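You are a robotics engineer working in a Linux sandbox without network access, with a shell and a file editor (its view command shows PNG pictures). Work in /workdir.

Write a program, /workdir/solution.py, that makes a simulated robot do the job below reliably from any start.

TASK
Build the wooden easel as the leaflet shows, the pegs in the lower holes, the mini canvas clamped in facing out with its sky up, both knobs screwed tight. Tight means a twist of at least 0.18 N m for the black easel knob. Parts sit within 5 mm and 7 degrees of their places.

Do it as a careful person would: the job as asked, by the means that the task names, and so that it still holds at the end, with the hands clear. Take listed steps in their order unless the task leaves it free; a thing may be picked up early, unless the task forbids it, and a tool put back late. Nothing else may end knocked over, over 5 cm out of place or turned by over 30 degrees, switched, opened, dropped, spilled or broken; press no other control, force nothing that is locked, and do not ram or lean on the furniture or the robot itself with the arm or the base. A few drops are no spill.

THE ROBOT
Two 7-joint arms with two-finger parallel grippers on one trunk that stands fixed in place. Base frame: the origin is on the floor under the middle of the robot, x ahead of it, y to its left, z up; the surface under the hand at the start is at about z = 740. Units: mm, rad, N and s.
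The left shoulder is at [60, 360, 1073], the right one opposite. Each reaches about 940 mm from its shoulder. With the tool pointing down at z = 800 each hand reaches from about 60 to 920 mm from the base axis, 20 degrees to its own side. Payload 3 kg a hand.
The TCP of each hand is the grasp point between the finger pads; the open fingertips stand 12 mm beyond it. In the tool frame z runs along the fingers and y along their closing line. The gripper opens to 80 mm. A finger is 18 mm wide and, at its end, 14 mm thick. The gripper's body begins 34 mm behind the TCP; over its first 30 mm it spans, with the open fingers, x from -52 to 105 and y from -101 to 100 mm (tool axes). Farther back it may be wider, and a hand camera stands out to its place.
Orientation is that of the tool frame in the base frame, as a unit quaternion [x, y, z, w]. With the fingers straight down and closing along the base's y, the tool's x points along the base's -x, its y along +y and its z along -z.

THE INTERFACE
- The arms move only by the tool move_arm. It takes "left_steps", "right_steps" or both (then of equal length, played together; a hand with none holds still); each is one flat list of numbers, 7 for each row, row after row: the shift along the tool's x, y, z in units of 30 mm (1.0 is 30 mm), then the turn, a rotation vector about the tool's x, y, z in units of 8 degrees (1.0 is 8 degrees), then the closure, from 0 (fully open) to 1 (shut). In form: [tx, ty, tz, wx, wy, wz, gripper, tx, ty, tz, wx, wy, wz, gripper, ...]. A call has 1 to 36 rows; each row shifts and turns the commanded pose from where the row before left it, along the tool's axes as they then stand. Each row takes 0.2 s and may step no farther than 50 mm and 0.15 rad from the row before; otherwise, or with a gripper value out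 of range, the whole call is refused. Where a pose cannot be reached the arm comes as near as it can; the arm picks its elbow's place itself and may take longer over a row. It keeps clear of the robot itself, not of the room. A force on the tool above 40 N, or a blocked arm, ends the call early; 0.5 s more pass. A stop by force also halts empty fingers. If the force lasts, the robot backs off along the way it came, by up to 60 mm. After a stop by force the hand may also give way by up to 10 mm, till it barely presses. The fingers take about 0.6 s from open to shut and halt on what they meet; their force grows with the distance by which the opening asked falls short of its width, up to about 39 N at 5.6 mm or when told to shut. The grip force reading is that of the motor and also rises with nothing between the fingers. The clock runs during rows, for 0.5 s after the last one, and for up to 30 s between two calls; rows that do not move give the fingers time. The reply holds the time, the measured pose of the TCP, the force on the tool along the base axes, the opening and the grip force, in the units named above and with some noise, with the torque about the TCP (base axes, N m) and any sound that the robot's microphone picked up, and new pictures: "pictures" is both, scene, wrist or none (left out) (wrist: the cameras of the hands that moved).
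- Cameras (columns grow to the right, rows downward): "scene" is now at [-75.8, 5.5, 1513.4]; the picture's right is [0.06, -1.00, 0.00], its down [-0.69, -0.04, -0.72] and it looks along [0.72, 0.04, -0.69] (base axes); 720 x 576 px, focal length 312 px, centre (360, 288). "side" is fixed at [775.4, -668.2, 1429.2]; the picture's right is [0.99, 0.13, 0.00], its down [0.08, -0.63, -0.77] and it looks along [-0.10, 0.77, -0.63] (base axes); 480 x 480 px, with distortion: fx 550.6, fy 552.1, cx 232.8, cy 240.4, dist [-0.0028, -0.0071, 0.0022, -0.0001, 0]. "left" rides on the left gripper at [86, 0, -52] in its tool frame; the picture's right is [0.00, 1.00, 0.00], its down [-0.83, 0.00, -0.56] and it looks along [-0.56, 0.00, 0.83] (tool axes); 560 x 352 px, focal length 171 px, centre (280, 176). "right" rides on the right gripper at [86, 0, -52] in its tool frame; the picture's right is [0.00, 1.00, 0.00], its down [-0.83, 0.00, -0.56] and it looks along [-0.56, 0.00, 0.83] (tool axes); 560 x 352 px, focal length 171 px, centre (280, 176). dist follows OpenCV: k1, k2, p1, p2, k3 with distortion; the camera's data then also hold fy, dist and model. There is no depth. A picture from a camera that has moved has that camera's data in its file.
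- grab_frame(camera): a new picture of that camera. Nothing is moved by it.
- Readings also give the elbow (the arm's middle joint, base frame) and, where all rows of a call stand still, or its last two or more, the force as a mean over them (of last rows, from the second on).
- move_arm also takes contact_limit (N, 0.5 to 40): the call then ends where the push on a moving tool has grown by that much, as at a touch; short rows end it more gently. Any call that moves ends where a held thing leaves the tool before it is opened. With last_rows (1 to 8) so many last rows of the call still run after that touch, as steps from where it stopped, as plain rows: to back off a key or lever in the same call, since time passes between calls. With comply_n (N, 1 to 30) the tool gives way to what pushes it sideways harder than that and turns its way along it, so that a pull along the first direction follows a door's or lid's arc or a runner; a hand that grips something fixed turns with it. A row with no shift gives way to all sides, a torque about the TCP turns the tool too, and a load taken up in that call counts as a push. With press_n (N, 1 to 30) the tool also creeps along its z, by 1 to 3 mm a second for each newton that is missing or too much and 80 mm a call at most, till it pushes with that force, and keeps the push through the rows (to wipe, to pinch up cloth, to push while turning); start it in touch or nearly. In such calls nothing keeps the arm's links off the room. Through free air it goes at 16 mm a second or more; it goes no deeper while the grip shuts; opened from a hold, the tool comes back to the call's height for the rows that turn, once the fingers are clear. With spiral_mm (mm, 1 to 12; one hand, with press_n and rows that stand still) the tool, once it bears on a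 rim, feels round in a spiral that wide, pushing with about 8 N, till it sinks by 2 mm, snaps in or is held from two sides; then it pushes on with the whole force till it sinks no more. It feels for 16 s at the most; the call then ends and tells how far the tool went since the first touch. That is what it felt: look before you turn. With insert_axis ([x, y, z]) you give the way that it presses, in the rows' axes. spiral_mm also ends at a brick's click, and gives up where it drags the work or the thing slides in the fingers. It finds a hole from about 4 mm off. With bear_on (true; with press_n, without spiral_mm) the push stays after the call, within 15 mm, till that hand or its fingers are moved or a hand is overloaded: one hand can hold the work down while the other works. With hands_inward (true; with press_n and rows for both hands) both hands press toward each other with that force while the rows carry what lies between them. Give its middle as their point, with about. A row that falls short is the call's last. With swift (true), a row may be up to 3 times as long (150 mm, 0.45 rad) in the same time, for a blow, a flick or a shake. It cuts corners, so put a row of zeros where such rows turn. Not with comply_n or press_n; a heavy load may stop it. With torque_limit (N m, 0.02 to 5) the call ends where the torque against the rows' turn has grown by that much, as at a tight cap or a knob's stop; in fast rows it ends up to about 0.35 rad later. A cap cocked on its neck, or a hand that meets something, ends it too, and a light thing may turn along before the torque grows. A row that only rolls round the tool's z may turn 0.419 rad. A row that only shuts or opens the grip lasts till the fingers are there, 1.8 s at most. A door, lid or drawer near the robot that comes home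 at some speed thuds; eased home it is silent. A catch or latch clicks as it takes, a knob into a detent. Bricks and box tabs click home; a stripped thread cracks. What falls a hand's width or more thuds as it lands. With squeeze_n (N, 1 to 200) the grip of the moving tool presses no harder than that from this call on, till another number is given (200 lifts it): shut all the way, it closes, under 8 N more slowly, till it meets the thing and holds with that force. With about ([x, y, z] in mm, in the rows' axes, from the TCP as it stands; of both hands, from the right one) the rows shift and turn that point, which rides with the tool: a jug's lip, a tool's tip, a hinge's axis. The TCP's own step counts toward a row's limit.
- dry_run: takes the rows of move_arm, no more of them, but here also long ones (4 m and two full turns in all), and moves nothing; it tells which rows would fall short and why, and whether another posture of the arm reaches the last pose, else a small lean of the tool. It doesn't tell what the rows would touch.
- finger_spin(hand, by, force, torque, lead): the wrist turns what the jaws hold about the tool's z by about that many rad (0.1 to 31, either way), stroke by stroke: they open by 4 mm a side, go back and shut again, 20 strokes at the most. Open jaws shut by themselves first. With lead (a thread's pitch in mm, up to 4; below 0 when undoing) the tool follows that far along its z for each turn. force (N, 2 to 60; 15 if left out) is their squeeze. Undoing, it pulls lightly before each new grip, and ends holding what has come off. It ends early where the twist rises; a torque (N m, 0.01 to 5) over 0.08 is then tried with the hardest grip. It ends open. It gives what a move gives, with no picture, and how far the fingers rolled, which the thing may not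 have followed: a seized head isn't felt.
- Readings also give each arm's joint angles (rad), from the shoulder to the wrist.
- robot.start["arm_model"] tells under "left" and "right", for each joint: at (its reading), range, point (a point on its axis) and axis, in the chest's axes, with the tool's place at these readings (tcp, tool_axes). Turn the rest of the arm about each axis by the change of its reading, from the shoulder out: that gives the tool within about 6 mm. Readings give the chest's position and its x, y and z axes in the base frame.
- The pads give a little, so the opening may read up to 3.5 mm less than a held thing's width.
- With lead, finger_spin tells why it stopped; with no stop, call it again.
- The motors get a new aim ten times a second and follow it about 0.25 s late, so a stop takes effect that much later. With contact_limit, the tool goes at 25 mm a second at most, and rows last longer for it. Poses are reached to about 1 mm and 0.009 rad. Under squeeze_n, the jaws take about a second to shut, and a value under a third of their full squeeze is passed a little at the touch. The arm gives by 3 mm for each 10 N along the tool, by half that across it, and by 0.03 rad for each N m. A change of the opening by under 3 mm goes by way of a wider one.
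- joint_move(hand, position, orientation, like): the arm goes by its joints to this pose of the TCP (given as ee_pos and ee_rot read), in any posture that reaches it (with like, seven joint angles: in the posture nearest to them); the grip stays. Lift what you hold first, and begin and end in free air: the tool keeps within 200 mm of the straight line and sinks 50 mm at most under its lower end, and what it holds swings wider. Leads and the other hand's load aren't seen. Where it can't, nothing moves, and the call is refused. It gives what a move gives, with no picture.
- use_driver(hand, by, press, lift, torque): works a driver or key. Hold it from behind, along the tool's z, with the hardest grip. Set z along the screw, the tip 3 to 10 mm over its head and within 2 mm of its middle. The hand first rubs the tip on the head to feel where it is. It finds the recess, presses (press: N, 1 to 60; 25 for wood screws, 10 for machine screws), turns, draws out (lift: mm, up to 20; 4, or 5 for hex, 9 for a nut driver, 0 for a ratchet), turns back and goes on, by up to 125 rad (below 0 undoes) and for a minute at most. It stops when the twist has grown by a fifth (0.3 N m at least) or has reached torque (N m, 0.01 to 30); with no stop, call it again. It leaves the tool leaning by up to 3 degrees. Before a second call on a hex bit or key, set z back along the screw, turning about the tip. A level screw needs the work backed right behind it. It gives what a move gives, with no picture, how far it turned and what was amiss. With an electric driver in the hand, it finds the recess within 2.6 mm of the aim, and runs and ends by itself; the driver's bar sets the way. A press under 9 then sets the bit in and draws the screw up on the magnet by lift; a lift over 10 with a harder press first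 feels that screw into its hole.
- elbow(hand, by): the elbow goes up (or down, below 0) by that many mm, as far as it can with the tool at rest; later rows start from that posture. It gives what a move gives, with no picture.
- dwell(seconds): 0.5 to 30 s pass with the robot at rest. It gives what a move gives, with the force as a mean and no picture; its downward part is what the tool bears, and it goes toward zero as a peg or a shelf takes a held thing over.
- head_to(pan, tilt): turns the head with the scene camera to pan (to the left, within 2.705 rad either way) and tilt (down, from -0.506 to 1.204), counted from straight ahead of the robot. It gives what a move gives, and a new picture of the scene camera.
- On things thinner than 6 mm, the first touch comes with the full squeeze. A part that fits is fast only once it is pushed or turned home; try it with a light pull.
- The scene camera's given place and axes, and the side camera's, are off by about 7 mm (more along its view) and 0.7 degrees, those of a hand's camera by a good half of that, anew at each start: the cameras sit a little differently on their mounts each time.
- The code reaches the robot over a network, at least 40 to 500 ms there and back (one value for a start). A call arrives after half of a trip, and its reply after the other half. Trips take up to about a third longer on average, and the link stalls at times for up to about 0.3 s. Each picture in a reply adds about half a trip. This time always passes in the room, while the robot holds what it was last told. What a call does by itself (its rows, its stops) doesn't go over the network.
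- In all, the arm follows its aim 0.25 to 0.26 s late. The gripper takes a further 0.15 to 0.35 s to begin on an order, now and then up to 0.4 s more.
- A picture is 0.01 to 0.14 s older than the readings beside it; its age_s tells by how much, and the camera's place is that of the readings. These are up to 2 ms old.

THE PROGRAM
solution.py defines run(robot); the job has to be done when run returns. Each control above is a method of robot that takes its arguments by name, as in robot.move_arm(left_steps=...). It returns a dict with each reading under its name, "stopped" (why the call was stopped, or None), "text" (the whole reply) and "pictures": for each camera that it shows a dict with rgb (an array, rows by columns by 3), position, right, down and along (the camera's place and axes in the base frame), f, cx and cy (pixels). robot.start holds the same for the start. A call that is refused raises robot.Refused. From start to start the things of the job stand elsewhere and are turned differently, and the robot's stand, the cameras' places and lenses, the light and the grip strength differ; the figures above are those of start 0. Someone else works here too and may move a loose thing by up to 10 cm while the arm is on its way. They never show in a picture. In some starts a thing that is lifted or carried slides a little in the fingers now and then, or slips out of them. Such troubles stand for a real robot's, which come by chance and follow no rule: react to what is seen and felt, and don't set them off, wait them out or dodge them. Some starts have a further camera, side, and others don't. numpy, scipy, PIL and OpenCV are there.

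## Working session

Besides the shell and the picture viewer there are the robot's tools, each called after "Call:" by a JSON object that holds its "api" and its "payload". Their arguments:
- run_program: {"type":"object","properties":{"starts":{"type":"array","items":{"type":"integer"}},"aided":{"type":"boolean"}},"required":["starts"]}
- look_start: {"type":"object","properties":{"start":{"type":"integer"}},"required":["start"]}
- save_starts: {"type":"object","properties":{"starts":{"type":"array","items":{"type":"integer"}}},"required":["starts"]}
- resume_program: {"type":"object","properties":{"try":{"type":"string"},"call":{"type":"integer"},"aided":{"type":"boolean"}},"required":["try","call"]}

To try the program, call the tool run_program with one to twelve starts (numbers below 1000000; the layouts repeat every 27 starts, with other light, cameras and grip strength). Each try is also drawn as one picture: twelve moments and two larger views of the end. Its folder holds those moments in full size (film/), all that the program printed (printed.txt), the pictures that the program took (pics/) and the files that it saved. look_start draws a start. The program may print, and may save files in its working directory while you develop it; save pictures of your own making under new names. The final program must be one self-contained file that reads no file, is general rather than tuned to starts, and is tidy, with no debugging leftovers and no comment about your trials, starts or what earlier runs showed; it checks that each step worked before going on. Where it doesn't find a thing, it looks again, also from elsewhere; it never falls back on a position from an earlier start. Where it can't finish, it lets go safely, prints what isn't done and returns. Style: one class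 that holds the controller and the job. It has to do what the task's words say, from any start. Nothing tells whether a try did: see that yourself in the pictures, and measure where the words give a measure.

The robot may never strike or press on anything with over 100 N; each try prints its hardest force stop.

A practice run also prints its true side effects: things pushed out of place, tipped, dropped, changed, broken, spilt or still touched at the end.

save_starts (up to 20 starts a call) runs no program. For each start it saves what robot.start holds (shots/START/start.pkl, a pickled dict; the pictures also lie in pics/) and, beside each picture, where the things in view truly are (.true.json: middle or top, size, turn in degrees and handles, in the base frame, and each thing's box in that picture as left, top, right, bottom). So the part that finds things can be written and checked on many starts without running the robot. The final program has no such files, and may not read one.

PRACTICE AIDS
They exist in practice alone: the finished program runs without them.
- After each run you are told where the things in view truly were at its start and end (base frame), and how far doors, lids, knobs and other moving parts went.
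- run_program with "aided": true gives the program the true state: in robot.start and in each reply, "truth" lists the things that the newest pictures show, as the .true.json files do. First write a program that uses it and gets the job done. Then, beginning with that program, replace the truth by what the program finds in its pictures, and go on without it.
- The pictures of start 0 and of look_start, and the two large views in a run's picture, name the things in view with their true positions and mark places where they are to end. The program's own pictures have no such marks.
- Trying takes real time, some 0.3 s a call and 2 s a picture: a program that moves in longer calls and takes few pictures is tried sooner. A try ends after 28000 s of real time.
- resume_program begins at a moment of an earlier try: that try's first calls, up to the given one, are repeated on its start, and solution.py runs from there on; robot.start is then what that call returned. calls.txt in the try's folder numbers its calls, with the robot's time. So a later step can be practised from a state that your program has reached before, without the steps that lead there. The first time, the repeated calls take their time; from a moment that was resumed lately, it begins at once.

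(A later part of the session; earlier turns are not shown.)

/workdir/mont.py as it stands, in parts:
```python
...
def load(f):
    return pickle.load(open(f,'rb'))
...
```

Call:
{"api": "run_program", "payload": {"starts": [110,111,112,113,114,115,118,119], "aided": true}}

```text
start 110: the program ran to its end; ended at 611 s after 241 calls; force stops 0; side effects: none; picture: runs/031_start110/film.png
truly, at the start (base frame, mm): easel base middle [777.0, -17.0, 770.0], turned -7.0 degrees; easel upright middle [573.0, 68.0, 748.0], turned 88.0 degrees; ledge peg middle [669.0, -202.0, 764.0], turned 76.0 degrees; easel upright middle [620.0, -6.0, 748.0], turned 87.0 degrees; ledge peg middle [836.0, -141.0, 764.0], turned 123.0 degrees; brush trough middle [608.0, 369.0, 747.0], turned -94.0 degrees; canvas ledge middle [695.0, 217.0, 751.0], turned -90.0 degrees; dark canvas clamp middle [784.0, 244.0, 751.0], turned -86.0 degrees; crown rail middle [900.0, 222.0, 746.0], turned -55.0 degrees; mini canvas middle [797.0, -249.0, 815.0], turned -123.0 degrees; black easel knob middle [616.0, -313.0, 782.0], turned -86.0 degrees; black easel knob middle [619.0, -361.0, 782.0], turned -86.0 degrees; fittings block middle [614.0, -293.0, 760.0], turned -86.0 degrees; slotted canvas block middle [797.0, -249.0, 757.0], turned -123.0 degrees; black canvas cradle middle [632.0, -517.0, 748.0], turned -90.0 degrees
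truly, at the end (base frame, mm): easel base middle [737.0, -36.0, 770.0], turned -65.0 degrees; easel upright middle [677.0, 600.0, 748.0], turned -180.0 degrees; ledge peg middle [669.0, -202.0, 764.0], turned 76.0 degrees; easel upright middle [678.0, 540.0, 748.0], turned 180.0 degrees; ledge peg middle [836.0, -141.0, 764.0], turned 123.0 degrees; brush trough middle [608.0, 369.0, 747.0], turned -94.0 degrees; canvas ledge middle [695.0, 217.0, 751.0], turned -90.0 degrees; dark canvas clamp middle [784.0, 244.0, 751.0], turned -86.0 degrees; crown rail middle [900.0, 222.0, 746.0], turned -55.0 degrees; mini canvas middle [797.0, -249.0, 815.0], turned -123.0 degrees; black easel knob middle [616.0, -313.0, 782.0], turned -86.0 degrees; black easel knob middle [619.0, -361.0, 782.0], turned -86.0 degrees; fittings block middle [614.0, -293.0, 760.0], turned -86.0 degrees; black canvas cradle middle [632.0, -517.0, 748.0], turned -90.0 degrees; black canvas cradle middle [632.0, -587.0, 748.0], turned -90.0 degrees
Trouble: the base is not where it was
Trouble: the base cannot be brought near
Trouble: the base cannot be brought near
Trouble: the base cannot be brought near
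Trouble: the base cannot be brought near
Not done: setting up the base, gathering the pegs, fitting the upright, fitting the upright, fitting the trough, fitting the peg, fitting the peg, fitting the ledge, fitting the canvas, fitting the clamp, fitting the crown, fitting the knob, fitting the knob

start 111: the program ran to its end; ended at 1867 s after 1028 calls; force stops 0; side effects: none; picture: runs/031_start111/film.png
truly, at the start (base frame, mm): easel base middle [778.0, -4.0, 770.0], turned 77.0 degrees; easel upright middle [576.0, -18.0, 748.0], turned 98.0 degrees; ledge peg middle [548.0, -209.0, 764.0], turned 82.0 degrees; easel upright middle [645.0, -15.0, 748.0], turned 89.0 degrees; ledge peg middle [650.0, -184.0, 764.0], turned -1.0 degrees; brush trough middle [585.0, 405.0, 747.0], turned -75.0 degrees; canvas ledge middle [698.0, 289.0, 751.0], turned -88.0 degrees; dark canvas clamp middle [820.0, 254.0, 751.0], turned -82.0 degrees; crown rail middle [892.0, 276.0, 746.0], turned 91.0 degrees; mini canvas middle [737.0, -315.0, 815.0], turned -63.0 degrees; black easel knob middle [615.0, -323.0, 782.0], turned -84.0 degrees; black easel knob middle [620.0, -371.0, 782.0], turned -84.0 degrees; fittings block middle [613.0, -303.0, 760.0], turned -84.0 degrees; slotted canvas block middle [737.0, -315.0, 757.0], turned -63.0 degrees
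truly, at the end (base frame, mm): easel base middle [611.0, -10.0, 770.0], turned -90.0 degrees; easel upright middle [640.0, 50.0, 895.0], turned -90.0 degrees; ledge peg middle [615.0, 50.0, 829.0], turned -91.0 degrees; easel upright middle [641.0, -69.0, 895.0], turned -90.0 degrees; ledge peg middle [616.0, -69.0, 829.0], turned 89.0 degrees; brush trough middle [609.0, -10.0, 806.0], turned -90.0 degrees; canvas ledge middle [623.0, -10.0, 846.0], turned -90.0 degrees; dark canvas clamp middle [646.0, -10.0, 980.0], turned -89.0 degrees; crown rail middle [660.0, -9.0, 1005.0], turned -89.0 degrees; mini canvas middle [627.0, -11.0, 914.0], turned -89.0 degrees; black easel knob middle [663.0, -69.0, 1021.0], turned -48.0 degrees; black easel knob middle [662.0, 50.0, 1021.0], turned 130.0 degrees; fittings block middle [613.0, -303.0, 760.0], turned -84.0 degrees; black canvas cradle middle [632.0, -517.0, 748.0], turned -90.0 degrees; black canvas cradle middle [632.0, -587.0, 748.0], turned -90.0 degrees
Trouble: the crown slipped out of the fingers
Trouble: the knob does not go in
Trouble: the knob is not where it was
The easel is built.

start 112: the program ran to its end; ended at 1496 s after 507 calls; force stops 0; side effects: none; picture: runs/031_start112/film.png
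truly, at the start (base frame, mm): easel base middle [754.0, 5.0, 770.0], turned -98.0 degrees; easel upright middle [591.0, 20.0, 748.0], turned 91.0 degrees; ledge peg middle [745.0, -166.0, 764.0], turned -158.0 degrees; easel upright middle [628.0, 0.0, 748.0], turned 90.0 degrees; ledge peg middle [904.0, -90.0, 764.0], turned -46.0 degrees; brush trough middle [589.0, 270.0, 747.0], turned 97.0 degrees; canvas ledge middle [699.0, 293.0, 751.0], turned -86.0 degrees; dark canvas clamp middle [797.0, 282.0, 751.0], turned -83.0 degrees; crown rail middle [904.0, 203.0, 746.0], turned 88.0 degrees; mini canvas middle [864.0, -299.0, 815.0], turned -65.0 degrees; black easel knob middle [649.0, -324.0, 782.0], turned -55.0 degrees; black easel knob middle [676.0, -364.0, 782.0], turned -55.0 degrees; fittings block middle [637.0, -308.0, 760.0], turned -55.0 degrees; black canvas cradle middle [632.0, -517.0, 748.0], turned -90.0 degrees; slotted canvas block middle [864.0, -299.0, 757.0], turned -65.0 degrees; black canvas cradle middle [632.0, -587.0, 748.0], turned -90.0 degrees
truly, at the end (base frame, mm): easel base middle [609.0, -10.0, 770.0], turned -90.0 degrees; easel upright middle [639.0, 50.0, 895.0], turned -91.0 degrees; ledge peg middle [621.0, -70.0, 829.0], turned -83.0 degrees; easel upright middle [639.0, -69.0, 895.0], turned -90.0 degrees; ledge peg middle [614.0, 50.0, 829.0], turned -86.0 degrees; brush trough middle [607.0, -10.0, 806.0], turned -90.0 degrees; canvas ledge middle [621.0, -10.0, 846.0], turned -90.0 degrees; dark canvas clamp middle [645.0, -10.0, 980.0], turned -90.0 degrees; crown rail middle [659.0, -10.0, 1005.0], turned -90.0 degrees; mini canvas middle [626.0, -7.0, 915.0], turned -90.0 degrees; black easel knob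 middle [661.0, -70.0, 1021.0], turned 40.0 degrees; black easel knob middle [661.0, 49.0, 1021.0], turned 157.0 degrees; black canvas cradle middle [632.0, -517.0, 748.0], turned -90.0 degrees; fittings block middle [637.0, -308.0, 760.0], turned -55.0 degrees; black canvas cradle middle [632.0, -587.0, 748.0], turned -90.0 degrees
Trouble: the upright is not where it was
The easel is built.

start 113: the program ran to its end; ended at 1221 s after 469 calls; force stops 1, the hardest at 40 N; side effects: none; picture: runs/031_start113/film.png
truly, at the start (base frame, mm): easel base middle [794.0, 25.0, 770.0], turned 88.0 degrees; easel upright middle [576.0, 27.0, 748.0], turned 89.0 degrees; ledge peg middle [584.0, -152.0, 764.0], turned -68.0 degrees; easel upright middle [632.0, 12.0, 748.0], turned 91.0 degrees; ledge peg middle [533.0, -88.0, 764.0], turned -13.0 degrees; brush trough middle [592.0, 309.0, 747.0], turned -81.0 degrees; canvas ledge middle [688.0, 286.0, 751.0], turned -92.0 degrees; dark canvas clamp middle [781.0, 300.0, 751.0], turned -82.0 degrees; crown rail middle [883.0, 356.0, 746.0], turned -90.0 degrees; mini canvas middle [786.0, -275.0, 815.0], turned -53.0 degrees; black easel knob middle [650.0, -311.0, 782.0], turned -88.0 degrees; black easel knob middle [652.0, -359.0, 782.0], turned -88.0 degrees; fittings block middle [649.0, -291.0, 760.0], turned -88.0 degrees; slotted canvas block middle [786.0, -275.0, 757.0], turned -53.0 degrees
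truly, at the end (base frame, mm): easel base middle [610.0, -10.0, 770.0], turned -90.0 degrees; easel upright middle [639.0, 50.0, 895.0], turned -91.0 degrees; ledge peg middle [623.0, -70.0, 828.0], turned 87.0 degrees; easel upright middle [639.0, -70.0, 895.0], turned -90.0 degrees; ledge peg middle [613.0, 49.0, 829.0], turned 114.0 degrees; brush trough middle [607.0, -10.0, 806.0], turned -90.0 degrees; canvas ledge middle [621.0, -10.0, 846.0], turned -90.0 degrees; dark canvas clamp middle [645.0, -10.0, 980.0], turned -90.0 degrees; crown rail middle [659.0, -11.0, 1005.0], turned 90.0 degrees; mini canvas middle [626.0, -10.0, 915.0], turned -90.0 degrees; black easel knob middle [661.0, 50.0, 1021.0], turned -86.0 degrees; black easel knob middle [661.0, -70.0, 1021.0], turned -87.0 degrees; black canvas cradle middle [632.0, -517.0, 748.0], turned -90.0 degrees; fittings block middle [648.0, -290.0, 760.0], turned -88.0 degrees; black canvas cradle middle [632.0, -587.0, 748.0], turned -90.0 degrees
Trouble: the base is not where it was
The easel is built.

start 114: the program ran to its end; ended at 1285 s after 572 calls; force stops 0; side effects: none; picture: runs/031_start114/film.png
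truly, at the start (base frame, mm): easel base middle [795.0, 28.0, 770.0], turned 91.0 degrees; easel upright middle [575.0, 24.0, 748.0], turned 99.0 degrees; ledge peg middle [773.0, -164.0, 764.0], turned -67.0 degrees; easel upright middle [628.0, 0.0, 748.0], turned 90.0 degrees; ledge peg middle [720.0, -134.0, 764.0], turned -174.0 degrees; brush trough middle [617.0, 289.0, 747.0], turned 88.0 degrees; canvas ledge middle [707.0, 285.0, 751.0], turned -91.0 degrees; dark canvas clamp middle [778.0, 270.0, 751.0], turned -90.0 degrees; crown rail middle [858.0, 294.0, 746.0], turned 100.0 degrees; mini canvas middle [795.0, -309.0, 815.0], turned -103.0 degrees; black easel knob middle [625.0, -336.0, 782.0], turned -61.0 degrees; black easel knob middle [649.0, -378.0, 782.0], turned -61.0 degrees; fittings block middle [616.0, -318.0, 760.0], turned -61.0 degrees; slotted canvas block middle [795.0, -309.0, 757.0], turned -103.0 degrees
truly, at the end (base frame, mm): easel base middle [612.0, -10.0, 770.0], turned -89.0 degrees; easel upright middle [640.0, 50.0, 895.0], turned -91.0 degrees; ledge peg middle [626.0, -69.0, 828.0], turned 81.0 degrees; easel upright middle [642.0, -70.0, 895.0], turned -90.0 degrees; ledge peg middle [615.0, 50.0, 829.0], turned 70.0 degrees; brush trough middle [610.0, -10.0, 806.0], turned -89.0 degrees; canvas ledge middle [624.0, -10.0, 846.0], turned -89.0 degrees; dark canvas clamp middle [646.0, -10.0, 980.0], turned -89.0 degrees; crown rail middle [661.0, -9.0, 1005.0], turned 91.0 degrees; mini canvas middle [628.0, -6.0, 915.0], turned -89.0 degrees; black easel knob middle [663.0, -69.0, 1021.0], turned -113.0 degrees; black easel knob middle [662.0, 50.0, 1021.0], turned -30.0 degrees; fittings block middle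 [616.0, -318.0, 760.0], turned -61.0 degrees; black canvas cradle middle [632.0, -517.0, 748.0], turned -90.0 degrees; black canvas cradle middle [632.0, -587.0, 748.0], turned -90.0 degrees
The easel is built.

start 115: the program ran to its end; ended at 534 s after 229 calls; force stops 0; side effects: none; picture: runs/031_start115/film.png
truly, at the start (base frame, mm): easel base middle [787.0, -18.0, 770.0], turned 59.0 degrees; easel upright middle [550.0, -63.0, 748.0], turned 93.0 degrees; ledge peg middle [940.0, -242.0, 764.0], turned -116.0 degrees; easel upright middle [607.0, -83.0, 748.0], turned 93.0 degrees; ledge peg middle [680.0, -268.0, 764.0], turned 164.0 degrees; brush trough middle [577.0, 255.0, 747.0], turned -82.0 degrees; canvas ledge middle [690.0, 308.0, 751.0], turned -81.0 degrees; dark canvas clamp middle [786.0, 254.0, 751.0], turned -96.0 degrees; crown rail middle [903.0, 232.0, 746.0], turned -100.0 degrees; mini canvas middle [761.0, -271.0, 815.0], turned -74.0 degrees; black easel knob middle [617.0, -347.0, 782.0], turned -97.0 degrees; black easel knob middle [611.0, -394.0, 782.0], turned -97.0 degrees; fittings block middle [619.0, -327.0, 760.0], turned -97.0 degrees; slotted canvas block middle [761.0, -271.0, 757.0], turned -74.0 degrees
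truly, at the end (base frame, mm): easel base middle [610.0, -11.0, 770.0], turned -90.0 degrees; easel upright middle [675.0, 540.0, 748.0], turned -180.0 degrees; ledge peg middle [940.0, -242.0, 764.0], turned -116.0 degrees; easel upright middle [672.0, 600.0, 748.0], turned 180.0 degrees; ledge peg middle [680.0, -268.0, 764.0], turned 164.0 degrees; brush trough middle [577.0, 255.0, 747.0], turned -82.0 degrees; canvas ledge middle [690.0, 308.0, 751.0], turned -81.0 degrees; dark canvas clamp middle [786.0, 254.0, 751.0], turned -96.0 degrees; crown rail middle [903.0, 232.0, 746.0], turned -100.0 degrees; mini canvas middle [761.0, -271.0, 815.0], turned -74.0 degrees; black easel knob middle [617.0, -347.0, 782.0], turned -97.0 degrees; black easel knob middle [611.0, -394.0, 782.0], turned -97.0 degrees; fittings block middle [619.0, -327.0, 760.0], turned -97.0 degrees; black canvas cradle middle [632.0, -517.0, 748.0], turned -90.0 degrees; black canvas cradle middle [632.0, -587.0, 748.0], turned -90.0 degrees
Trouble: no hand gets at a peg
Trouble: no hand gets at a peg
Trouble: no hand gets at a peg
Trouble: no hand gets at a peg
Trouble: no hand gets at a peg
Not done: gathering the pegs, fitting the upright, fitting the upright, fitting the trough, fitting the peg, fitting the peg, fitting the ledge, fitting the canvas, fitting the clamp, fitting the crown, fitting the knob, fitting the knob

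start 118: the program ran to its end; ended at 1354 s after 639 calls; force stops 0; side effects: none; picture: runs/031_start118/film.png
truly, at the start (base frame, mm): easel base middle [783.0, 8.0, 770.0], turned 102.0 degrees; easel upright middle [556.0, 34.0, 748.0], turned 86.0 degrees; ledge peg middle [680.0, -175.0, 764.0], turned 125.0 degrees; easel upright middle [627.0, -35.0, 748.0], turned 87.0 degrees; ledge peg middle [608.0, -251.0, 764.0], turned -133.0 degrees; brush trough middle [580.0, 310.0, 747.0], turned -97.0 degrees; canvas ledge middle [677.0, 282.0, 751.0], turned -88.0 degrees; dark canvas clamp middle [765.0, 300.0, 751.0], turned -81.0 degrees; crown rail middle [858.0, 284.0, 746.0], turned -83.0 degrees; mini canvas middle [810.0, -310.0, 815.0], turned -65.0 degrees; black easel knob middle [672.0, -313.0, 782.0], turned -99.0 degrees; black easel knob middle [664.0, -361.0, 782.0], turned -99.0 degrees; fittings block middle [675.0, -294.0, 760.0], turned -99.0 degrees; slotted canvas block middle [810.0, -310.0, 757.0], turned -65.0 degrees; black canvas cradle middle [632.0, -517.0, 748.0], turned -90.0 degrees
truly, at the end (base frame, mm): easel base middle [609.0, -10.0, 770.0], turned -90.0 degrees; easel upright middle [638.0, 50.0, 895.0], turned -91.0 degrees; ledge peg middle [623.0, -70.0, 828.0], turned -97.0 degrees; easel upright middle [639.0, -69.0, 895.0], turned -90.0 degrees; ledge peg middle [616.0, 50.0, 829.0], turned 84.0 degrees; brush trough middle [607.0, -10.0, 806.0], turned -90.0 degrees; canvas ledge middle [621.0, -10.0, 846.0], turned -90.0 degrees; dark canvas clamp middle [644.0, -10.0, 981.0], turned -90.0 degrees; crown rail middle [658.0, -10.0, 1005.0], turned -90.0 degrees; mini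 canvas middle [625.0, -9.0, 915.0], turned -90.0 degrees; black easel knob middle [660.0, 50.0, 1021.0], turned -156.0 degrees; black easel knob middle [660.0, -69.0, 1021.0], turned -95.0 degrees; black canvas cradle middle [632.0, -517.0, 748.0], turned -90.0 degrees; black canvas cradle middle [632.0, -587.0, 748.0], turned -90.0 degrees; fittings block middle [675.0, -294.0, 760.0], turned -99.0 degrees
Trouble: the upright is not where it was
The easel is built.

start 119: the program ran to its end; ended at 1193 s after 447 calls; force stops 0; side effects: none; picture: runs/031_start119/film.png
truly, at the start (base frame, mm): easel base middle [755.0, 33.0, 770.0], turned 90.0 degrees; easel upright middle [541.0, 56.0, 748.0], turned 92.0 degrees; ledge peg middle [649.0, -367.0, 764.0], turned -11.0 degrees; easel upright middle [594.0, 14.0, 748.0], turned 97.0 degrees; ledge peg middle [774.0, -192.0, 764.0], turned -20.0 degrees; brush trough middle [587.0, 328.0, 747.0], turned -88.0 degrees; canvas ledge middle [681.0, 320.0, 751.0], turned 93.0 degrees; dark canvas clamp middle [796.0, 295.0, 751.0], turned -88.0 degrees; crown rail middle [883.0, 313.0, 746.0], turned -78.0 degrees; mini canvas middle [754.0, -307.0, 815.0], turned -92.0 degrees; black easel knob middle [598.0, -254.0, 782.0], turned -118.0 degrees; black easel knob middle [575.0, -297.0, 782.0], turned -118.0 degrees; fittings block middle [608.0, -237.0, 760.0], turned -118.0 degrees; slotted canvas block middle [754.0, -307.0, 757.0], turned -92.0 degrees; black canvas cradle middle [632.0, -517.0, 748.0], turned -90.0 degrees
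truly, at the end (base frame, mm): easel base middle [609.0, 1.0, 770.0], turned -90.0 degrees; easel upright middle [638.0, -59.0, 895.0], turned -90.0 degrees; ledge peg middle [622.0, 62.0, 828.0], turned 111.0 degrees; easel upright middle [638.0, 61.0, 895.0], turned -91.0 degrees; ledge peg middle [613.0, -59.0, 829.0], turned -70.0 degrees; brush trough middle [607.0, 1.0, 806.0], turned -90.0 degrees; canvas ledge middle [620.0, 1.0, 846.0], turned -90.0 degrees; dark canvas clamp middle [643.0, 1.0, 980.0], turned -90.0 degrees; crown rail middle [657.0, 2.0, 1005.0], turned 90.0 degrees; mini canvas middle [624.0, 0.0, 915.0], turned -90.0 degrees; black easel knob middle [659.0, 61.0, 1021.0], turned -143.0 degrees; black easel knob middle [659.0, -59.0, 1021.0], turned -141.0 degrees; black canvas cradle middle [632.0, -517.0, 748.0], turned -90.0 degrees; fittings block middle [607.0, -237.0, 760.0], turned -119.0 degrees; black canvas cradle middle [632.0, -587.0, 748.0], turned -90.0 degrees
Trouble: the upright slipped out of the fingers
The easel is built.
```

```bash
cd /workdir; for s in 112 119; do echo == $s; awk '/^TAKE.* peg .*firm0 $/{p=1} p' runs/031_start$s/log.txt | cut -c1-200 | head -60; done
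```

```text
== 112
TAKE c214 t558 peg right firm0 
  confirm v54 m0.49 d0.6,0.0 e0.6,0.1,0.0 t0
  held w13.0 f36 -0.5,0.0,-0.1|0.0,0.1,0.0
  inspect v56 m7.7,6.4 base d0.3,0.1 e0.1,-0.0,-0.1 y-0.1 t0/0 peg d1.7,0.0,-1.8 e1.6,-0.7,-1.5 t80 lean -0.1,1.3 0.0,1.3
    push 0.2,0.2,31.8>18: 0.1,0.0,24.5 F0.6,0.5,-1.0
    push -0.1,1.8,31.3>18: -0.4,0.7,26.3 F-0.5,0.3,-0.5
    push -1.3,0.4,31.7>18: -1.3,0.8,26.2 F-0.9,-0.5,0.2
    push -1.3,-0.6,32.4>18: -0.9,-1.0,16.8 F0.3,-0.8,0.1
    push -0.9,-1.0,16.5>-5: -1.1,-0.5,14.6 F0.7,-0.8,0.3
    push -1.0,-0.2,16.4>-5: -0.8,-0.4,-1.8 F-0.8,-0.1,0.0
  inspect v58 m7.9,5.2 base d0.7,0.0 e0.6,-0.5,-0.1 y-0.1 t0/0 peg d0.4,0.1,-1.1 e1.7,-1.5,-0.5 t83 lean -0.4,1.0 -0.4,1.1
TAKE c256 t644 peg right firm0 
  confirm v59 m0.49 d0.7,0.0 e0.3,0.3,0.0 t0
  held w12.7 f36 -1.1,0.0,0.7|0.0,0.5,0.0
  inspect v61 m7.1,5.8 base d0.6,0.0 e0.6,0.1,-0.1 y-0.1 t0/0 peg d-0.0,0.1,0.2 e-0.5,0.6,0.4 t80 lean -0.2,1.6 -0.7,1.3
    push -0.5,0.7,32.2>18: 0.2,1.0,18.6 F-0.3,-0.4,-0.1
    push 0.1,1.0,18.3>-5: 0.9,0.9,0.4 F-0.2,0.1,0.1
  inspect v63 m7.0,4.6 base d0.9,0.1 e0.9,-0.8,-0.1 y-0.0 t0/0 peg d0.5,0.0,1.1 e-0.8,0.7,-0.2 t84 lean 0.5,1.2 2.4,1.3
TAKE c281 t706 ledge left firm0 
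  confirm v64 m0.65 d0.2,0.2 e0.1,-1.0,0.5 y0.1 t0/0
  confirm v65 m0.64 d0.6,0.0 e0.5,-0.9,-0.5 y0.1 t0/0
  held w8.9 f36 -0.4,0.0,0.6|0.0,-0.3,0.0
  inspect v67 m7.3,7.7 base d1.3,0.2 e-0.1,0.1,-0.1 y-0.2 t0/0 ledge d-1.1,0.0,-0.9 e0.3,-0.7,-0.9 y-0.2 t10/10 lean 0.7,-0.3 1.3,1.6
    push 0.1,0.2,194.7>152: 0.4,-1.1,152.4 F0.3,0.0,-1.7
    push 0.9,-1.0,8.3>-5: 0.8,-0.5,-2.1 F0.5,0.7,-0.2
  inspect v69 m7.8,5.1 base d0.3,0.1 e0.2,0.3,-0.1 y-0.3 t0/0 ledge d0.0,-0.3,-0.7 e0.0,0.0,0.1 y-0.0 t10/13 lean -0.8,-1.8 -0.2,-2.6
TAKE c305 t763 canvas right firm38 
  confirm v70 m0.90 d0.9,0.0 e1.1,-0.7,0.5 y0.6 t0/0
  confirm v71 m0.83 d0.5,0.1 e1.6,-0.8,0.5 y0.5 t0/0
  held w15.7 f36 0.9,0.0,-0.7|-0.0,0.1,0.0
  inspect v73 m8.5,8.1 base d1.4,0.1 e-0.2,-1.1,-0.1 y-0.2 t0/0 canvas d1.5,0.1,0.6 e-0.7,-0.9,1.1 y-0.2 t10/10 lean -1.2,-1.7 0.7,-1.2
    push -1.0,0.1,10.8>0: -0.3,1.2,0.5 F-0.3,-0.6,-0.8
    push -0.4,0.7,0.5>-5: -0.4,0.4,0.4 F0.7,-0.4,1.5
  inspect v75 m8.3,5.7 base d0.9,0.0 e0.6,-0.8,-0.1 y-0.1 t0/0 canvas d-0.3,1.0,-1.2 e0.6,-2.6,-0.1 y0.5 t10/10 lean -0.1,-2.3 -0.4,-1.6
TAKE c330 t814 clamp left firm0 
  confirm v76 m0.94 d0.5,0.0 e0.3,-0.2,0.5 y0.4 t0/0
  confirm v77 m0.64 d1.1,0.1 e0.2,-0.2,-0.5 y0.5 t0/0
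  held w52.2 f36 0.5,0.0,-1.1|0.0,-0.4,0.0
  inspect v79 m6.9,9.1 base d2.0,0.2 e-0.7,0.7,-0.1 y-0.3 t0/0 clamp d-1.4,-0.0,-1.3 e-0.7,-0.5,-0.5 y-0.1 t10/10 lean -0.7,-0.2 -0.2,-0.2
    push -0.4,0.5,51.9>9: -0.9,0.6,7.9 F0.0,0.0,-1.2
    push -1.3,0.4,7.9>-5: -0.0,0.6,-2.0 F-0.6,0.5,4.7
  inspect v81 m6.8,9.0 base d0.3,0.1 e-0.7,0.4,-0.1 y-0.4 t0/0 clamp d0.6,0.0,-1.7 e0.1,-0.1,-0.9 y-0.4 t10/10 lean -0.4,0.0 -0.8,-0.1
TAKE c355 t868 crown left press35 >816,252,88
  confirm v82 m0.81 d0.4,0.2 e-0.9,-0.4,0.0 y0.6 t0/0
  confirm v83 m0.64 d1.8,0.4 e-0.8,-1.8,0.0 y1.0 t0/0
  held w39.6 f0 -3.8,-1.3,-3.8|-0.6,-0.3,0.0
  confirm v84 m0.82 d0.7,0.2 e-1.1,-0.3,0.0 y0.6 t0/0
TAKE c367 t895 crown left firm0 
  confirm v85 m0.89 d0.9,0.2 e-1.8,-0.8,0.0 y0.4 t0/0
  confirm v86 m0.93 d1.6,0.0 e-1.4,-0.9,0.0 y0.3 t0/0
  held w23.0 f36 1.2,0.0,-0.4|0.0,-0.2,0.0
  inspect v88 m7.1,9.2 base d1.5,0.0 e0.7,0.5,-0.1 y-0.5 t0/0 crown d0.6,-0.1,-0.6 e0.8,0.8,-0.5 y-0.3 t10/10 lean -0.7,-0.7 0.0,-0.0
    push 0.3,0.2,28.0>14: 0.2,0.6,15.1 F-0.3,0.0,-0.2
    push -0.2,0.3,15.1>-5: -0.4,0.4,-0.4 F0.5,-0.2,-1.5
  inspect v90 m7.6,8.5 base d0.5,0.2 e0.8,-0.0,-0.1 y-0.2 t0/0 crown d-0.1,0.4,0.7 e0.0,-0.8,0.8 y-0.3 t10/10 lean 1.7,-0.3 -0.7,0.1
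TAKE c393 t951 knob right firm0 
  confirm v91 m0.57 d1.9,0.0 e-0.9,1.2,0.0 t0
  held w25.3 f36 0.0,0.0,0.1|0.0,-0.1,0.0
  inspect v93 m8.4,6.4 base d1.0,0.1 e1.4,-0.8,-0.1 y-0.1 t0/0 knob d2.4,-0.0,-2.6 e0.1,0.7,-2.8 t10 lean 1.1,-0.7 1.8,-0.4
    push 4.5,-0.1,16.6>6: 4.5,-0.2,9.3 F0.6,0.9,0.8
== 119
TAKE c227 t490 peg right firm0 
  confirm v56 m0.55 d0.8,0.0 e-1.8,0.3,0.0 t0
  held w13.1 f30 -0.0,0.0,0.1|0.0,-0.4,0.0
  inspect v58 m7.2,5.8 base d2.3,0.1 e-1.8,-0.2,-0.1 y-0.2 t0/0 peg d0.3,0.0,1.0 e-1.0,0.1,-1.3 t80 lean 0.2,3.1 -0.1,1.9
    push -0.6,0.1,31.3>18: -0.3,-0.3,19.1 F-0.4,0.9,0.1
    push -0.3,-0.3,18.5>-5: -0.2,0.0,-1.2 F-0.8,0.6,0.0
  inspect v60 m7.3,6.5 base d0.5,0.1 e-1.9,-0.7,-0.1 y-0.0 t0/0 peg d0.2,-0.1,-1.0 e-0.4,-0.4,-0.6 t84 lean 0.4,2.0 -0.1,2.0
TAKE c252 t538 peg right firm0 
  confirm v61 m0.61 d0.5,0.0 e-0.6,-0.3,0.0 t0
  held w13.1 f30 -0.5,0.0,-0.1|0.0,-0.1,0.0
  inspect v63 m6.8,6.6 base d0.3,0.1 e-1.7,-0.4,-0.1 y0.1 t0/0 peg d2.4,0.1,1.5 e-1.7,0.1,0.3 t80 lean 0.1,1.4 -0.1,2.0
    push 0.2,0.6,32.2>18: -0.2,0.9,19.0 F-0.7,0.1,-0.4
    push -0.2,0.9,18.6>-5: -0.5,0.8,-0.0 F-1.0,1.0,-0.6
  inspect v65 m6.6,6.1 base d0.6,0.0 e-1.5,-1.0,-0.1 y0.0 t0/0 peg d0.5,0.0,-0.7 e-0.5,-0.9,-0.5 t84 lean 0.3,1.3 -0.3,1.9
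TAKE c278 t585 ledge left firm0 
  confirm v66 m0.76 d0.9,0.0 e0.3,0.6,0.5 y-0.3 t0/0
  confirm v67 m0.59 d2.5,0.3 e0.8,0.8,-0.5 y-0.6 t0/0
  held w9.2 f30 0.7,0.0,-1.0|0.0,0.2,0.0
  inspect v69 m8.1,8.4 base d3.5,0.1 e1.4,0.9,-0.1 y0.1 t0/0 ledge d-1.0,-0.3,1.2 e0.9,0.9,1.1 y0.4 t10/10 lean 0.1,1.1 0.3,0.8
    push 0.2,-0.3,195.1>152: 0.1,0.2,150.9 F-1.2,0.7,0.1
    push 1.0,-0.7,5.5>-5: 0.5,-0.4,0.4 F0.2,0.9,0.2
  inspect v71 m8.4,7.2 base d0.7,0.2 e0.8,1.0,-0.1 y-0.1 t0/0 ledge d0.1,-1.0,-1.0 e0.8,1.7,0.0 y-0.0 t11/12 lean -1.4,-1.7 0.4,-0.3
TAKE c303 t635 canvas right firm0 
  confirm v72 m0.89 d0.6,0.0 e-0.8,-1.0,0.5 y-0.4 t0/0
  confirm v73 m0.87 d0.4,0.1 e-1.2,-1.0,0.5 y0.5 t0/0
  held w15.8 f30 0.5,0.0,0.1|0.0,-0.3,-0.0
  inspect v75 m8.4,7.4 base d2.7,0.1 e-0.8,-1.1,-0.1 y-0.0 t0/0 canvas d-1.2,0.1,-1.6 e-0.2,-0.8,-0.7 y-0.0 t10/10 lean -0.8,-3.0 -0.1,0.6
    push 0.3,-0.9,10.7>0: 0.5,-0.5,0.6 F0.0,0.4,0.1
    push 0.1,-0.9,0.6>-5: -1.1,-0.7,-2.6 F-0.1,-0.1,-1.3
  inspect v77 m8.7,8.1 base d0.0,0.0 e-0.8,-1.1,-0.1 y-0.0 t0/0 canvas d-0.1,0.2,-1.8 e-0.7,-0.4,-0.6 y-0.3 t10/10 lean -0.4,-0.9 -1.5,-0.8
TAKE c327 t671 clamp left firm0 
  confirm v78 m0.90 d0.3,0.1 e0.1,0.5,0.5 y-0.4 t0/0
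  confirm v79 m0.71 d0.1,0.1 e0.0,0.6,-0.5 y-0.3 t0/0
  held w52.7 f30 -0.2,0.0,0.3|0.0,-0.1,0.0
  inspect v81 m7.1,8.6 base d2.3,0.2 e0.9,0.4,-0.1 y-0.2 t0/0 clamp d0.1,-0.0,-0.2 e0.4,0.8,0.3 y-0.3 t10/10 lean -0.6,-0.1 0.0,-0.0
    push -0.7,0.5,52.4>9: -0.7,-0.0,7.7 F-0.8,-0.8,-0.5
    push -1.0,-0.1,7.7>-5: -0.6,0.4,-1.1 F-0.7,-0.2,1.1
  inspect v83 m7.4,9.0 base d0.5,0.0 e1.4,0.6,-0.1 y-0.1 t0/0 clamp d-0.4,0.5,-0.4 e0.3,0.7,0.2 y0.1 t10/11 lean 2.0,-0.0 -0.1,-0.5
TAKE c349 t711 crown left press20 >831,344,102
  confirm v84 m0.88 d0.2,0.0 e0.4,1.3,0.0 y0.2 t0/0
  confirm v85 m0.69 d1.5,0.3 e1.5,0.2,0.0 y-0.1 t0/0
  held w39.5 f0 -2.4,-1.9,-4.7|0.2,-0.1,0.3
  confirm v86 m0.90 d1.9,0.3 e0.7,0.2,0.0 y0.0 t0/0
TAKE c361 t732 crown left firm0 
  confirm v87 m0.86 d0.2,0.1 e0.6,-0.0,0.0 y0.1 t0/0
  confirm v88 m0.79 d0.2,0.0 e0.7,-0.2,0.0 y0.2 t0/0
  held w23.4 f30 0.7,0.0,-0.3|0.0,-0.2,0.0
  inspect v90 m7.4,8.8 base d0.3,0.2 e1.4,0.8,-0.1 y0.1 t0/0 crown d-0.8,0.0,0.7 e0.5,1.4,0.7 y0.1 t10/11 lean 0.1,-0.1 -0.0,0.0
    push 0.4,-0.6,28.5>14: 0.1,-0.4,13.4 F0.4,0.2,-0.4
    push 0.2,-0.5,13.4>-5: -0.1,-0.3,0.3 F0.2,0.4,-0.6
  inspect v92 m7.5,9.3 base d0.3,0.0 e1.3,1.1,-0.1 y0.1 t0/0 crown d-0.4,-0.1,1.3 e0.3,1.4,1.5 y0.1 t10/10 lean 3.0,-0.4 -0.3,-0.3
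TAKE c388 t779 knob right firm0 
  confirm v93 m0.66 d1.8,0.2 e-0.7,-1.4,0.0 t0
  held w25.5 f30 -0.1,0.0,0.3|0.0,0.2,0.0
  inspect v95 m8.8,6.2 base d2.0,0.0 e1.0,-0.9,-0.1 y0.1 t0/0 knob d2.8,0.0,-2.9 e-0.3,-0.1,-1.2 t10 lean 0.8,-0.7 0.7,-0.4
    push 4.4,0.1,16.7>6: 5.1,-0.1,10.9 F0.9,-0.1,0.9
    push -0.0,0.7,15.6>4: -0.2,-0.0,4.6 F0.6,0.6,0.1
   ! c412 the twist at the wrist rose to the torque asked for []
  inspect v97 m8.5,5.4 base d2.1,0.2 e-1.1,-0.7,-0.1 y-0.1 t0/0 knob d0.1,-2.9,-1.9 e-0.5,-0.9,-1.4 t9 lean 0.3,-0.3 -0.0,0.9
TAKE c418 t985 knob right firm0 
```

View /workdir/runs/031_start112/film.png

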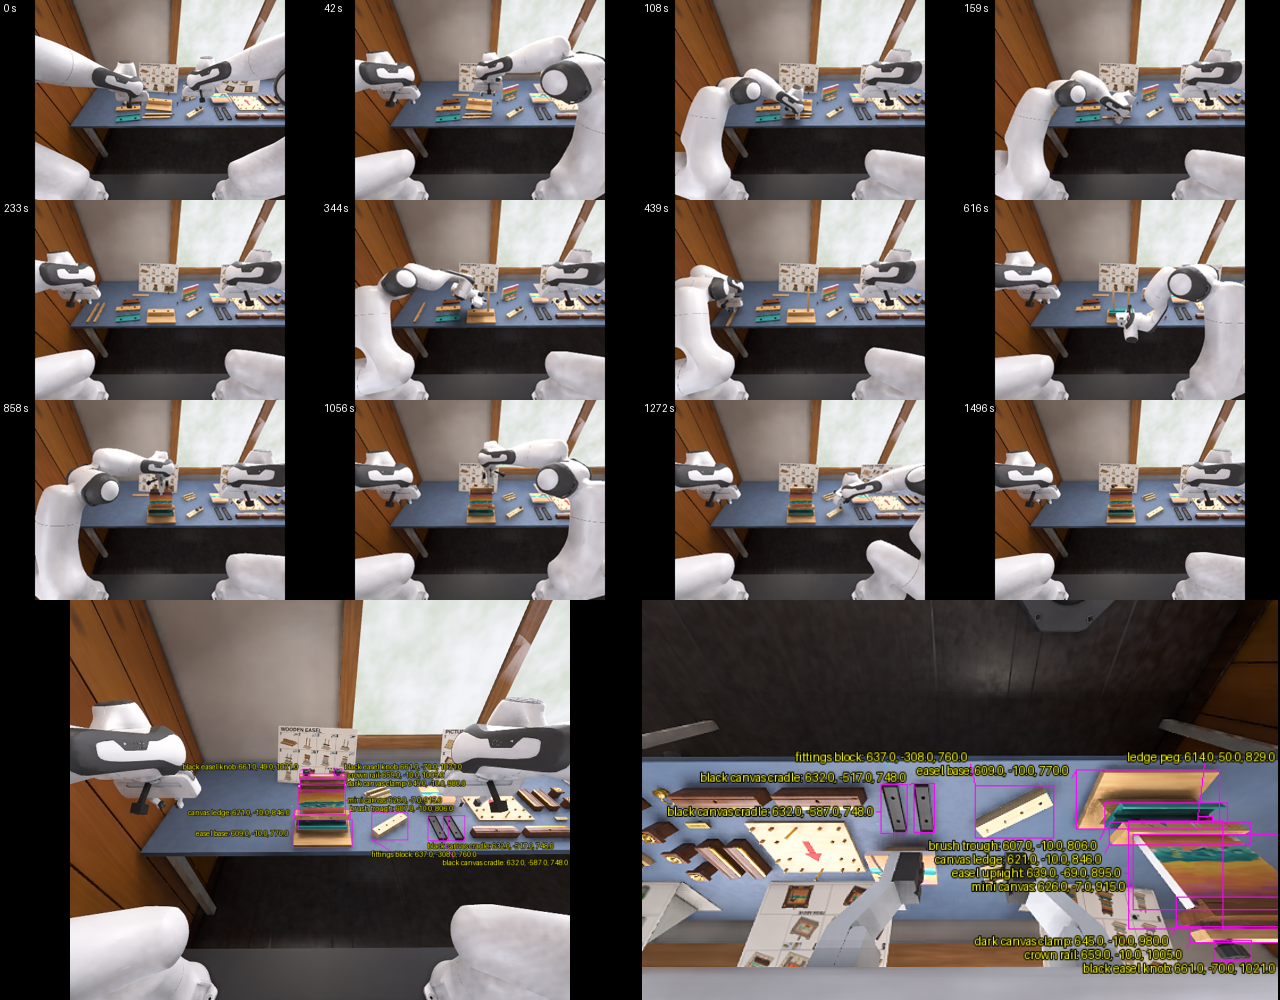

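```bash
cd /workdir; cat > t_track.py <<'E'
import sys,glob,pickle,numpy as np
d=glob.glob('runs/0*_start'+sys.argv[1])[-1]; name=sys.argv[2]; first=int(sys.argv[3]) if len(sys.argv)>3 else 0
last=None
for f in sorted(glob.glob(d+'/view*.pkl')):
    n=int(f[-7:-4])
    if n<first: continue
    h,_,st=pickle.load(open(f,'rb'))
    ts=sorted([t for t in st['truth'] if name in t['name']],key=lambda t:t['centre'][1])
    o=' '.join('%s t%s'%(np.round(t['centre']).astype(int).tolist(),t['tilt']) for t in ts)
    if o and o!=last: print(n,'t%.0f'%st['reply']['t'],[p.kind for p in st['held'].values() if p],o); last=o
E
for s in 112 113 119; do echo $s; python t_track.py $s peg 58 | tail -n 14; done
```

```text
112
58 t634 [] [569, -379, 764] t0 [622, -69, 829] t83
60 t669 ['peg'] [622, -69, 829] t83 [579, 49, 837] t80
62 t689 [] [622, -70, 829] t83 [623, 49, 829] t84
68 t756 [] [622, -69, 828] t85 [622, 50, 828] t85
74 t808 [] [622, -69, 828] t85 [622, 51, 828] t85
89 t945 [] [622, -69, 828] t85 [623, 51, 828] t85
94 t1252 [] [621, -70, 829] t84 [618, 51, 829] t85
99 t1489 [] [621, -70, 829] t85 [614, 50, 829] t85
113
58 t504 [] [570, -420, 764] t0 [688, 461, 764] t0
61 t531 ['peg'] [578, -70, 837] t80 [688, 461, 764] t0
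63 t546 [] [623, -69, 829] t83 [688, 461, 764] t0
66 t574 ['peg'] [623, -69, 829] t83 [578, 49, 833] t80
68 t588 [] [623, -69, 829] t84 [623, 49, 829] t84
74 t639 [] [622, -70, 828] t85 [622, 49, 828] t86
80 t676 [] [622, -70, 828] t85 [622, 49, 828] t85
86 t717 [] [623, -70, 828] t85 [623, 50, 828] t85
100 t999 [] [623, -70, 828] t85 [618, 50, 829] t85
105 t1215 [] [623, -70, 828] t85 [613, 49, 829] t85
119
58 t512 ['peg'] [649, -367, 764] t0 [579, -58, 838] t80
59 t528 [] [649, -367, 764] t0 [622, -59, 829] t84
62 t560 ['peg'] [622, -59, 829] t84 [577, 61, 832] t80
64 t575 [] [623, -59, 829] t84 [622, 61, 829] t84
70 t630 [] [622, -59, 828] t86 [622, 61, 828] t84
76 t667 [] [622, -59, 828] t85 [622, 62, 828] t85
82 t706 [] [622, -59, 828] t85 [622, 61, 828] t85
96 t980 [] [617, -59, 829] t85 [622, 62, 828] t85
101 t1188 [] [613, -59, 829] t86 [622, 62, 828] t85
```

```bash
cd /workdir; for s in 112 114; do echo $s; python t_track.py $s "mini canvas" 66 | tail -n 9;  python t_track.py $s "easel base" 66 | tail -n 4; done; echo; for s in 111; do awk '/^TAKE.* crown /{p=1} p' runs/031_start$s/log.txt | cut -c1-170 | awk '/^    push/{n++; if(n>3) next} !/^    push/{n=0} {print}' | head -90; done
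```

```text
112
66 t730 ['ledge'] [864, -299, 815] t0
72 t790 ['canvas'] [613, -10, 942] t10
74 t808 [] [624, -8, 915] t10
80 t861 [] [625, -8, 915] t10
89 t945 [] [626, -8, 915] t11
94 t1252 [] [626, -7, 915] t10
66 t730 ['ledge'] [609, -10, 770] t0
114
66 t726 [] [627, -9, 915] t11
70 t756 [] [628, -9, 915] t11
81 t1062 [] [629, -7, 915] t10
86 t1280 [] [628, -6, 915] t10
66 t726 [] [612, -10, 770] t0

TAKE c329 t620 crown left press20 >841,306,90
  confirm v71 m0.93 d0.9,0.1 e0.5,-0.1,0.0 y0.0 t0/0
  confirm v72 m0.86 d1.0,0.3 e0.5,0.2,0.0 y-0.3 t0/0
  held w39.9 f0 -3.8,-1.6,-4.2|0.3,-0.1,0.2
  confirm v73 m0.92 d1.2,0.1 e0.3,-0.1,0.0 y-0.0 t0/0
TAKE c341 t641 crown left firm0 
  confirm v74 m0.83 d0.8,0.0 e1.0,0.1,0.0 y-0.0 t0/0
  confirm v75 m0.87 d1.2,0.0 e1.2,0.1,0.0 y-0.0 t0/0
  held w23.0 f43 0.0,0.0,1.3|0.0,-0.0,0.0
   ! c352 stopped in row 16 (left hand): the held thing left the tool; the commanded pose is now the measured one ['heard: thud']
TROUBLE c352 the crown slipped out of the fingers @ fit_part>carry>travel>drive>drive
survey c380 t716 cpu3 views11 room110 -0.4,-2.2,-6.1|0.3,-0.1,-0.3 1.4,-1.0,-2.7|-0.2,-0.1,0.0
   bas 0.75 -0.8,-0.5/0.5 sta 0.89 -0.6,-1.2/0.5 kno 0.75 -1.2,-0.7 kno 0.77 -1.5,-0.5 blo 0.94 -1.0,-1.0/0.0 cro 0.94 -0.1,0.1/0.0
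TAKE c380 t716 crown left firm0 
  confirm v87 m0.95 d0.7,0.0 e0.5,0.0,0.0 y0.1 t0/0
  confirm v88 m0.93 d0.8,0.0 e1.3,-0.2,0.0 y0.0 t0/0
  held w23.0 f43 0.1,0.0,-0.3|0.0,-0.0,0.0
  inspect v90 m7.5,7.9 base d0.6,0.2 e-1.1,0.0,-0.1 y-0.8 t0/0 crown d-1.1,0.0,-0.7 e-0.2,1.1,-0.0 y-0.1 t10/10 lean -0.9,-0.8 0.0,0.0
    push 0.8,0.1,27.3>14: -0.8,-1.3,14.0 F-0.7,-0.4,0.2
    push -1.3,-1.7,14.0>-5: -0.6,-0.4,2.1 F0.6,0.4,1.5
  inspect v92 m7.4,8.4 base d0.8,0.3 e-1.8,0.4,-0.1 y-0.5 t0/0 crown d-1.0,-0.4,0.7 e0.4,0.2,-0.1 y-0.1 t10/10 lean 0.2,-0.2 -1.2,-0.1
TAKE c407 t764 knob right firm0 
  confirm v93 m0.63 d2.3,0.1 e-1.9,-2.9,0.0 t0
  held w26.7 f43 -0.3,0.0,0.4|0.0,-0.2,0.0
  inspect v95 m8.5,4.6 base d2.7,0.2 e-0.7,-2.0,-0.1 y-0.3 t0/0 knob d2.5,0.0,-1.4 e-0.4,-1.2,-1.3 t10 lean 3.3,-2.1 0.5,-0.9
    push 4.6,-0.4,15.9>6: 4.8,1.8,10.9 F0.3,-0.1,0.0
    push 0.9,-0.4,15.8>4: -0.4,-0.9,11.0 F0.0,0.5,0.8
    push 0.6,1.7,16.8>4: 1.3,1.7,10.9 F0.0,-0.8,0.4
  inspect v97 m8.4,6.4 base d2.2,0.0 e1.4,-1.2,-0.1 y-0.4 t0/0 knob d1.9,0.0,-0.5 e-0.6,0.6,-2.2 t10 lean 1.3,-3.6 0.7,-0.6
    push 4.7,-0.0,17.0>6: 5.7,-0.6,9.3 F-0.4,0.2,-0.1
    push 0.7,-0.5,16.5>3: 0.7,0.2,10.3 F-0.3,-0.8,1.4
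    push -0.3,2.6,15.9>3: 0.4,0.9,10.2 F-0.5,-0.6,0.0
  inspect v99 m8.7,6.2 base d0.1,0.0 e1.4,-1.3,-0.1 y-0.4 t0/0 knob d0.8,0.0,-0.7 e-0.9,1.6,-2.2 t10 lean 1.5,-2.0 1.7,-0.8
    push 3.8,-0.1,16.8>6: 4.3,0.0,9.7 F-0.6,0.2,0.4
    push -0.0,0.3,17.1>3: 0.1,1.4,9.5 F-0.2,0.2,0.5
    push -0.2,1.4,16.5>3: 0.4,1.8,9.3 F-0.1,-0.2,0.5
TROUBLE c789 the knob does not go in @ fit_part
    push -0.2,0.1,45.2>-8: -2.9,-1.2,5.6 F0.1,-0.6,0.0
  confirm v100 m0.00 d- NONE
TROUBLE c796 the knob is not where it was @ clear_hands>set_down>confirm>confirm
survey c819 t1270 cpu2 views10 room96 -0.4,-2.2,-6.1|0.3,-0.1,-0.3 1.4,-1.0,-2.7|-0.2,-0.1,0.0
   bas 0.79 0.0,-0.3/0.5 sta 0.90 -0.6,-1.1/0.5 kno 0.79 -0.9,0.3 kno 0.79 -0.5,-0.2 blo 0.92 -0.8,-0.8/0.1
TAKE c819 t1270 knob right firm0 
  confirm v111 m0.64 d1.7,0.0 e-2.6,-0.3,0.0 t0
  held w25.6 f43 -0.5,0.0,-0.5|0.0,-0.0,0.0
  inspect v113 m8.4,5.9 base d1.8,0.2 e1.5,-1.5,-0.1 y-0.3 t0/0 knob d2.4,0.0,-1.0 e-0.0,-0.8,-1.1 t10 lean 3.5,-3.2 -0.7,-0.7
    push 4.3,0.6,17.7>6: 3.7,0.6,6.2 F0.2,0.3,-0.7
    push 0.3,0.1,15.6>-0: 0.4,0.2,11.0 F0.0,0.6,0.8
    push 0.8,1.5,15.6>-0: 0.6,2.1,11.1 F-0.2,0.0,1.7
  inspect v115 m8.2,6.9 base d0.4,0.1 e1.6,-1.0,-0.1 y-0.4 t0/0 knob d1.3,0.0,-0.8 e-0.5,0.8,-1.5 t10 lean 0.3,-1.4 0.5,-0.8
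    push 5.0,0.3,17.5>6: 3.4,0.5,10.3 F-0.2,0.8,1.1
    push 0.4,0.7,16.8>4: -0.5,0.8,10.1 F0.5,-0.8,0.1
    push 0.2,1.4,14.8>4: 0.3,1.7,10.4 F-1.4,-0.8,0.8
   ! c984 the twist at the wrist rose to the torque asked for []
  inspect v117 m8.6,5.8 base d0.6,0.2 e1.4,-0.5,-0.1 y-0.2 t0/0 knob d-0.6,-0.4,-1.7 e0.1,-1.0,-1.7 t10 lean -0.1,-1.2 -1.0,-0.5
TAKE c990 t1636 knob right firm0 
  confirm v118 m0.69 d2.0,0.0 e1.3,0.6,0.0 t0
  held w25.6 f43 0.3,0.0,0.3|0.0,-0.3,0.0
  inspect v120 m7.0,6.1 base d0.6,0.0 e1.3,-1.1,-0.1 y-0.2 t0/0 knob d1.1,0.0,-1.6 e-0.8,0.8,-1.0 t10 lean -0.0,-0.0 0.0,-0.6
    push 4.1,0.0,16.8>6: 5.0,-0.4,10.4 F0.4,0.0,0.8
    push 0.2,0.9,16.0>4: 0.8,1.1,10.4 F-0.1,0.5,0.1
    push 0.8,1.3,16.5>4: 0.7,0.7,4.3 F-0.7,0.9,-0.6
   ! c1023 the twist at the wrist rose to the torque asked for []
  inspect v122 m7.8,6.0 base d1.2,0.2 e0.1,-1.0,-0.1 y0.6 t0/0 knob d0.1,-1.2,-1.0 e-0.2,-0.5,-0.9 t10 lean 0.0,-0.0 0.2,-0.1
END t1867 cpu93 11
```

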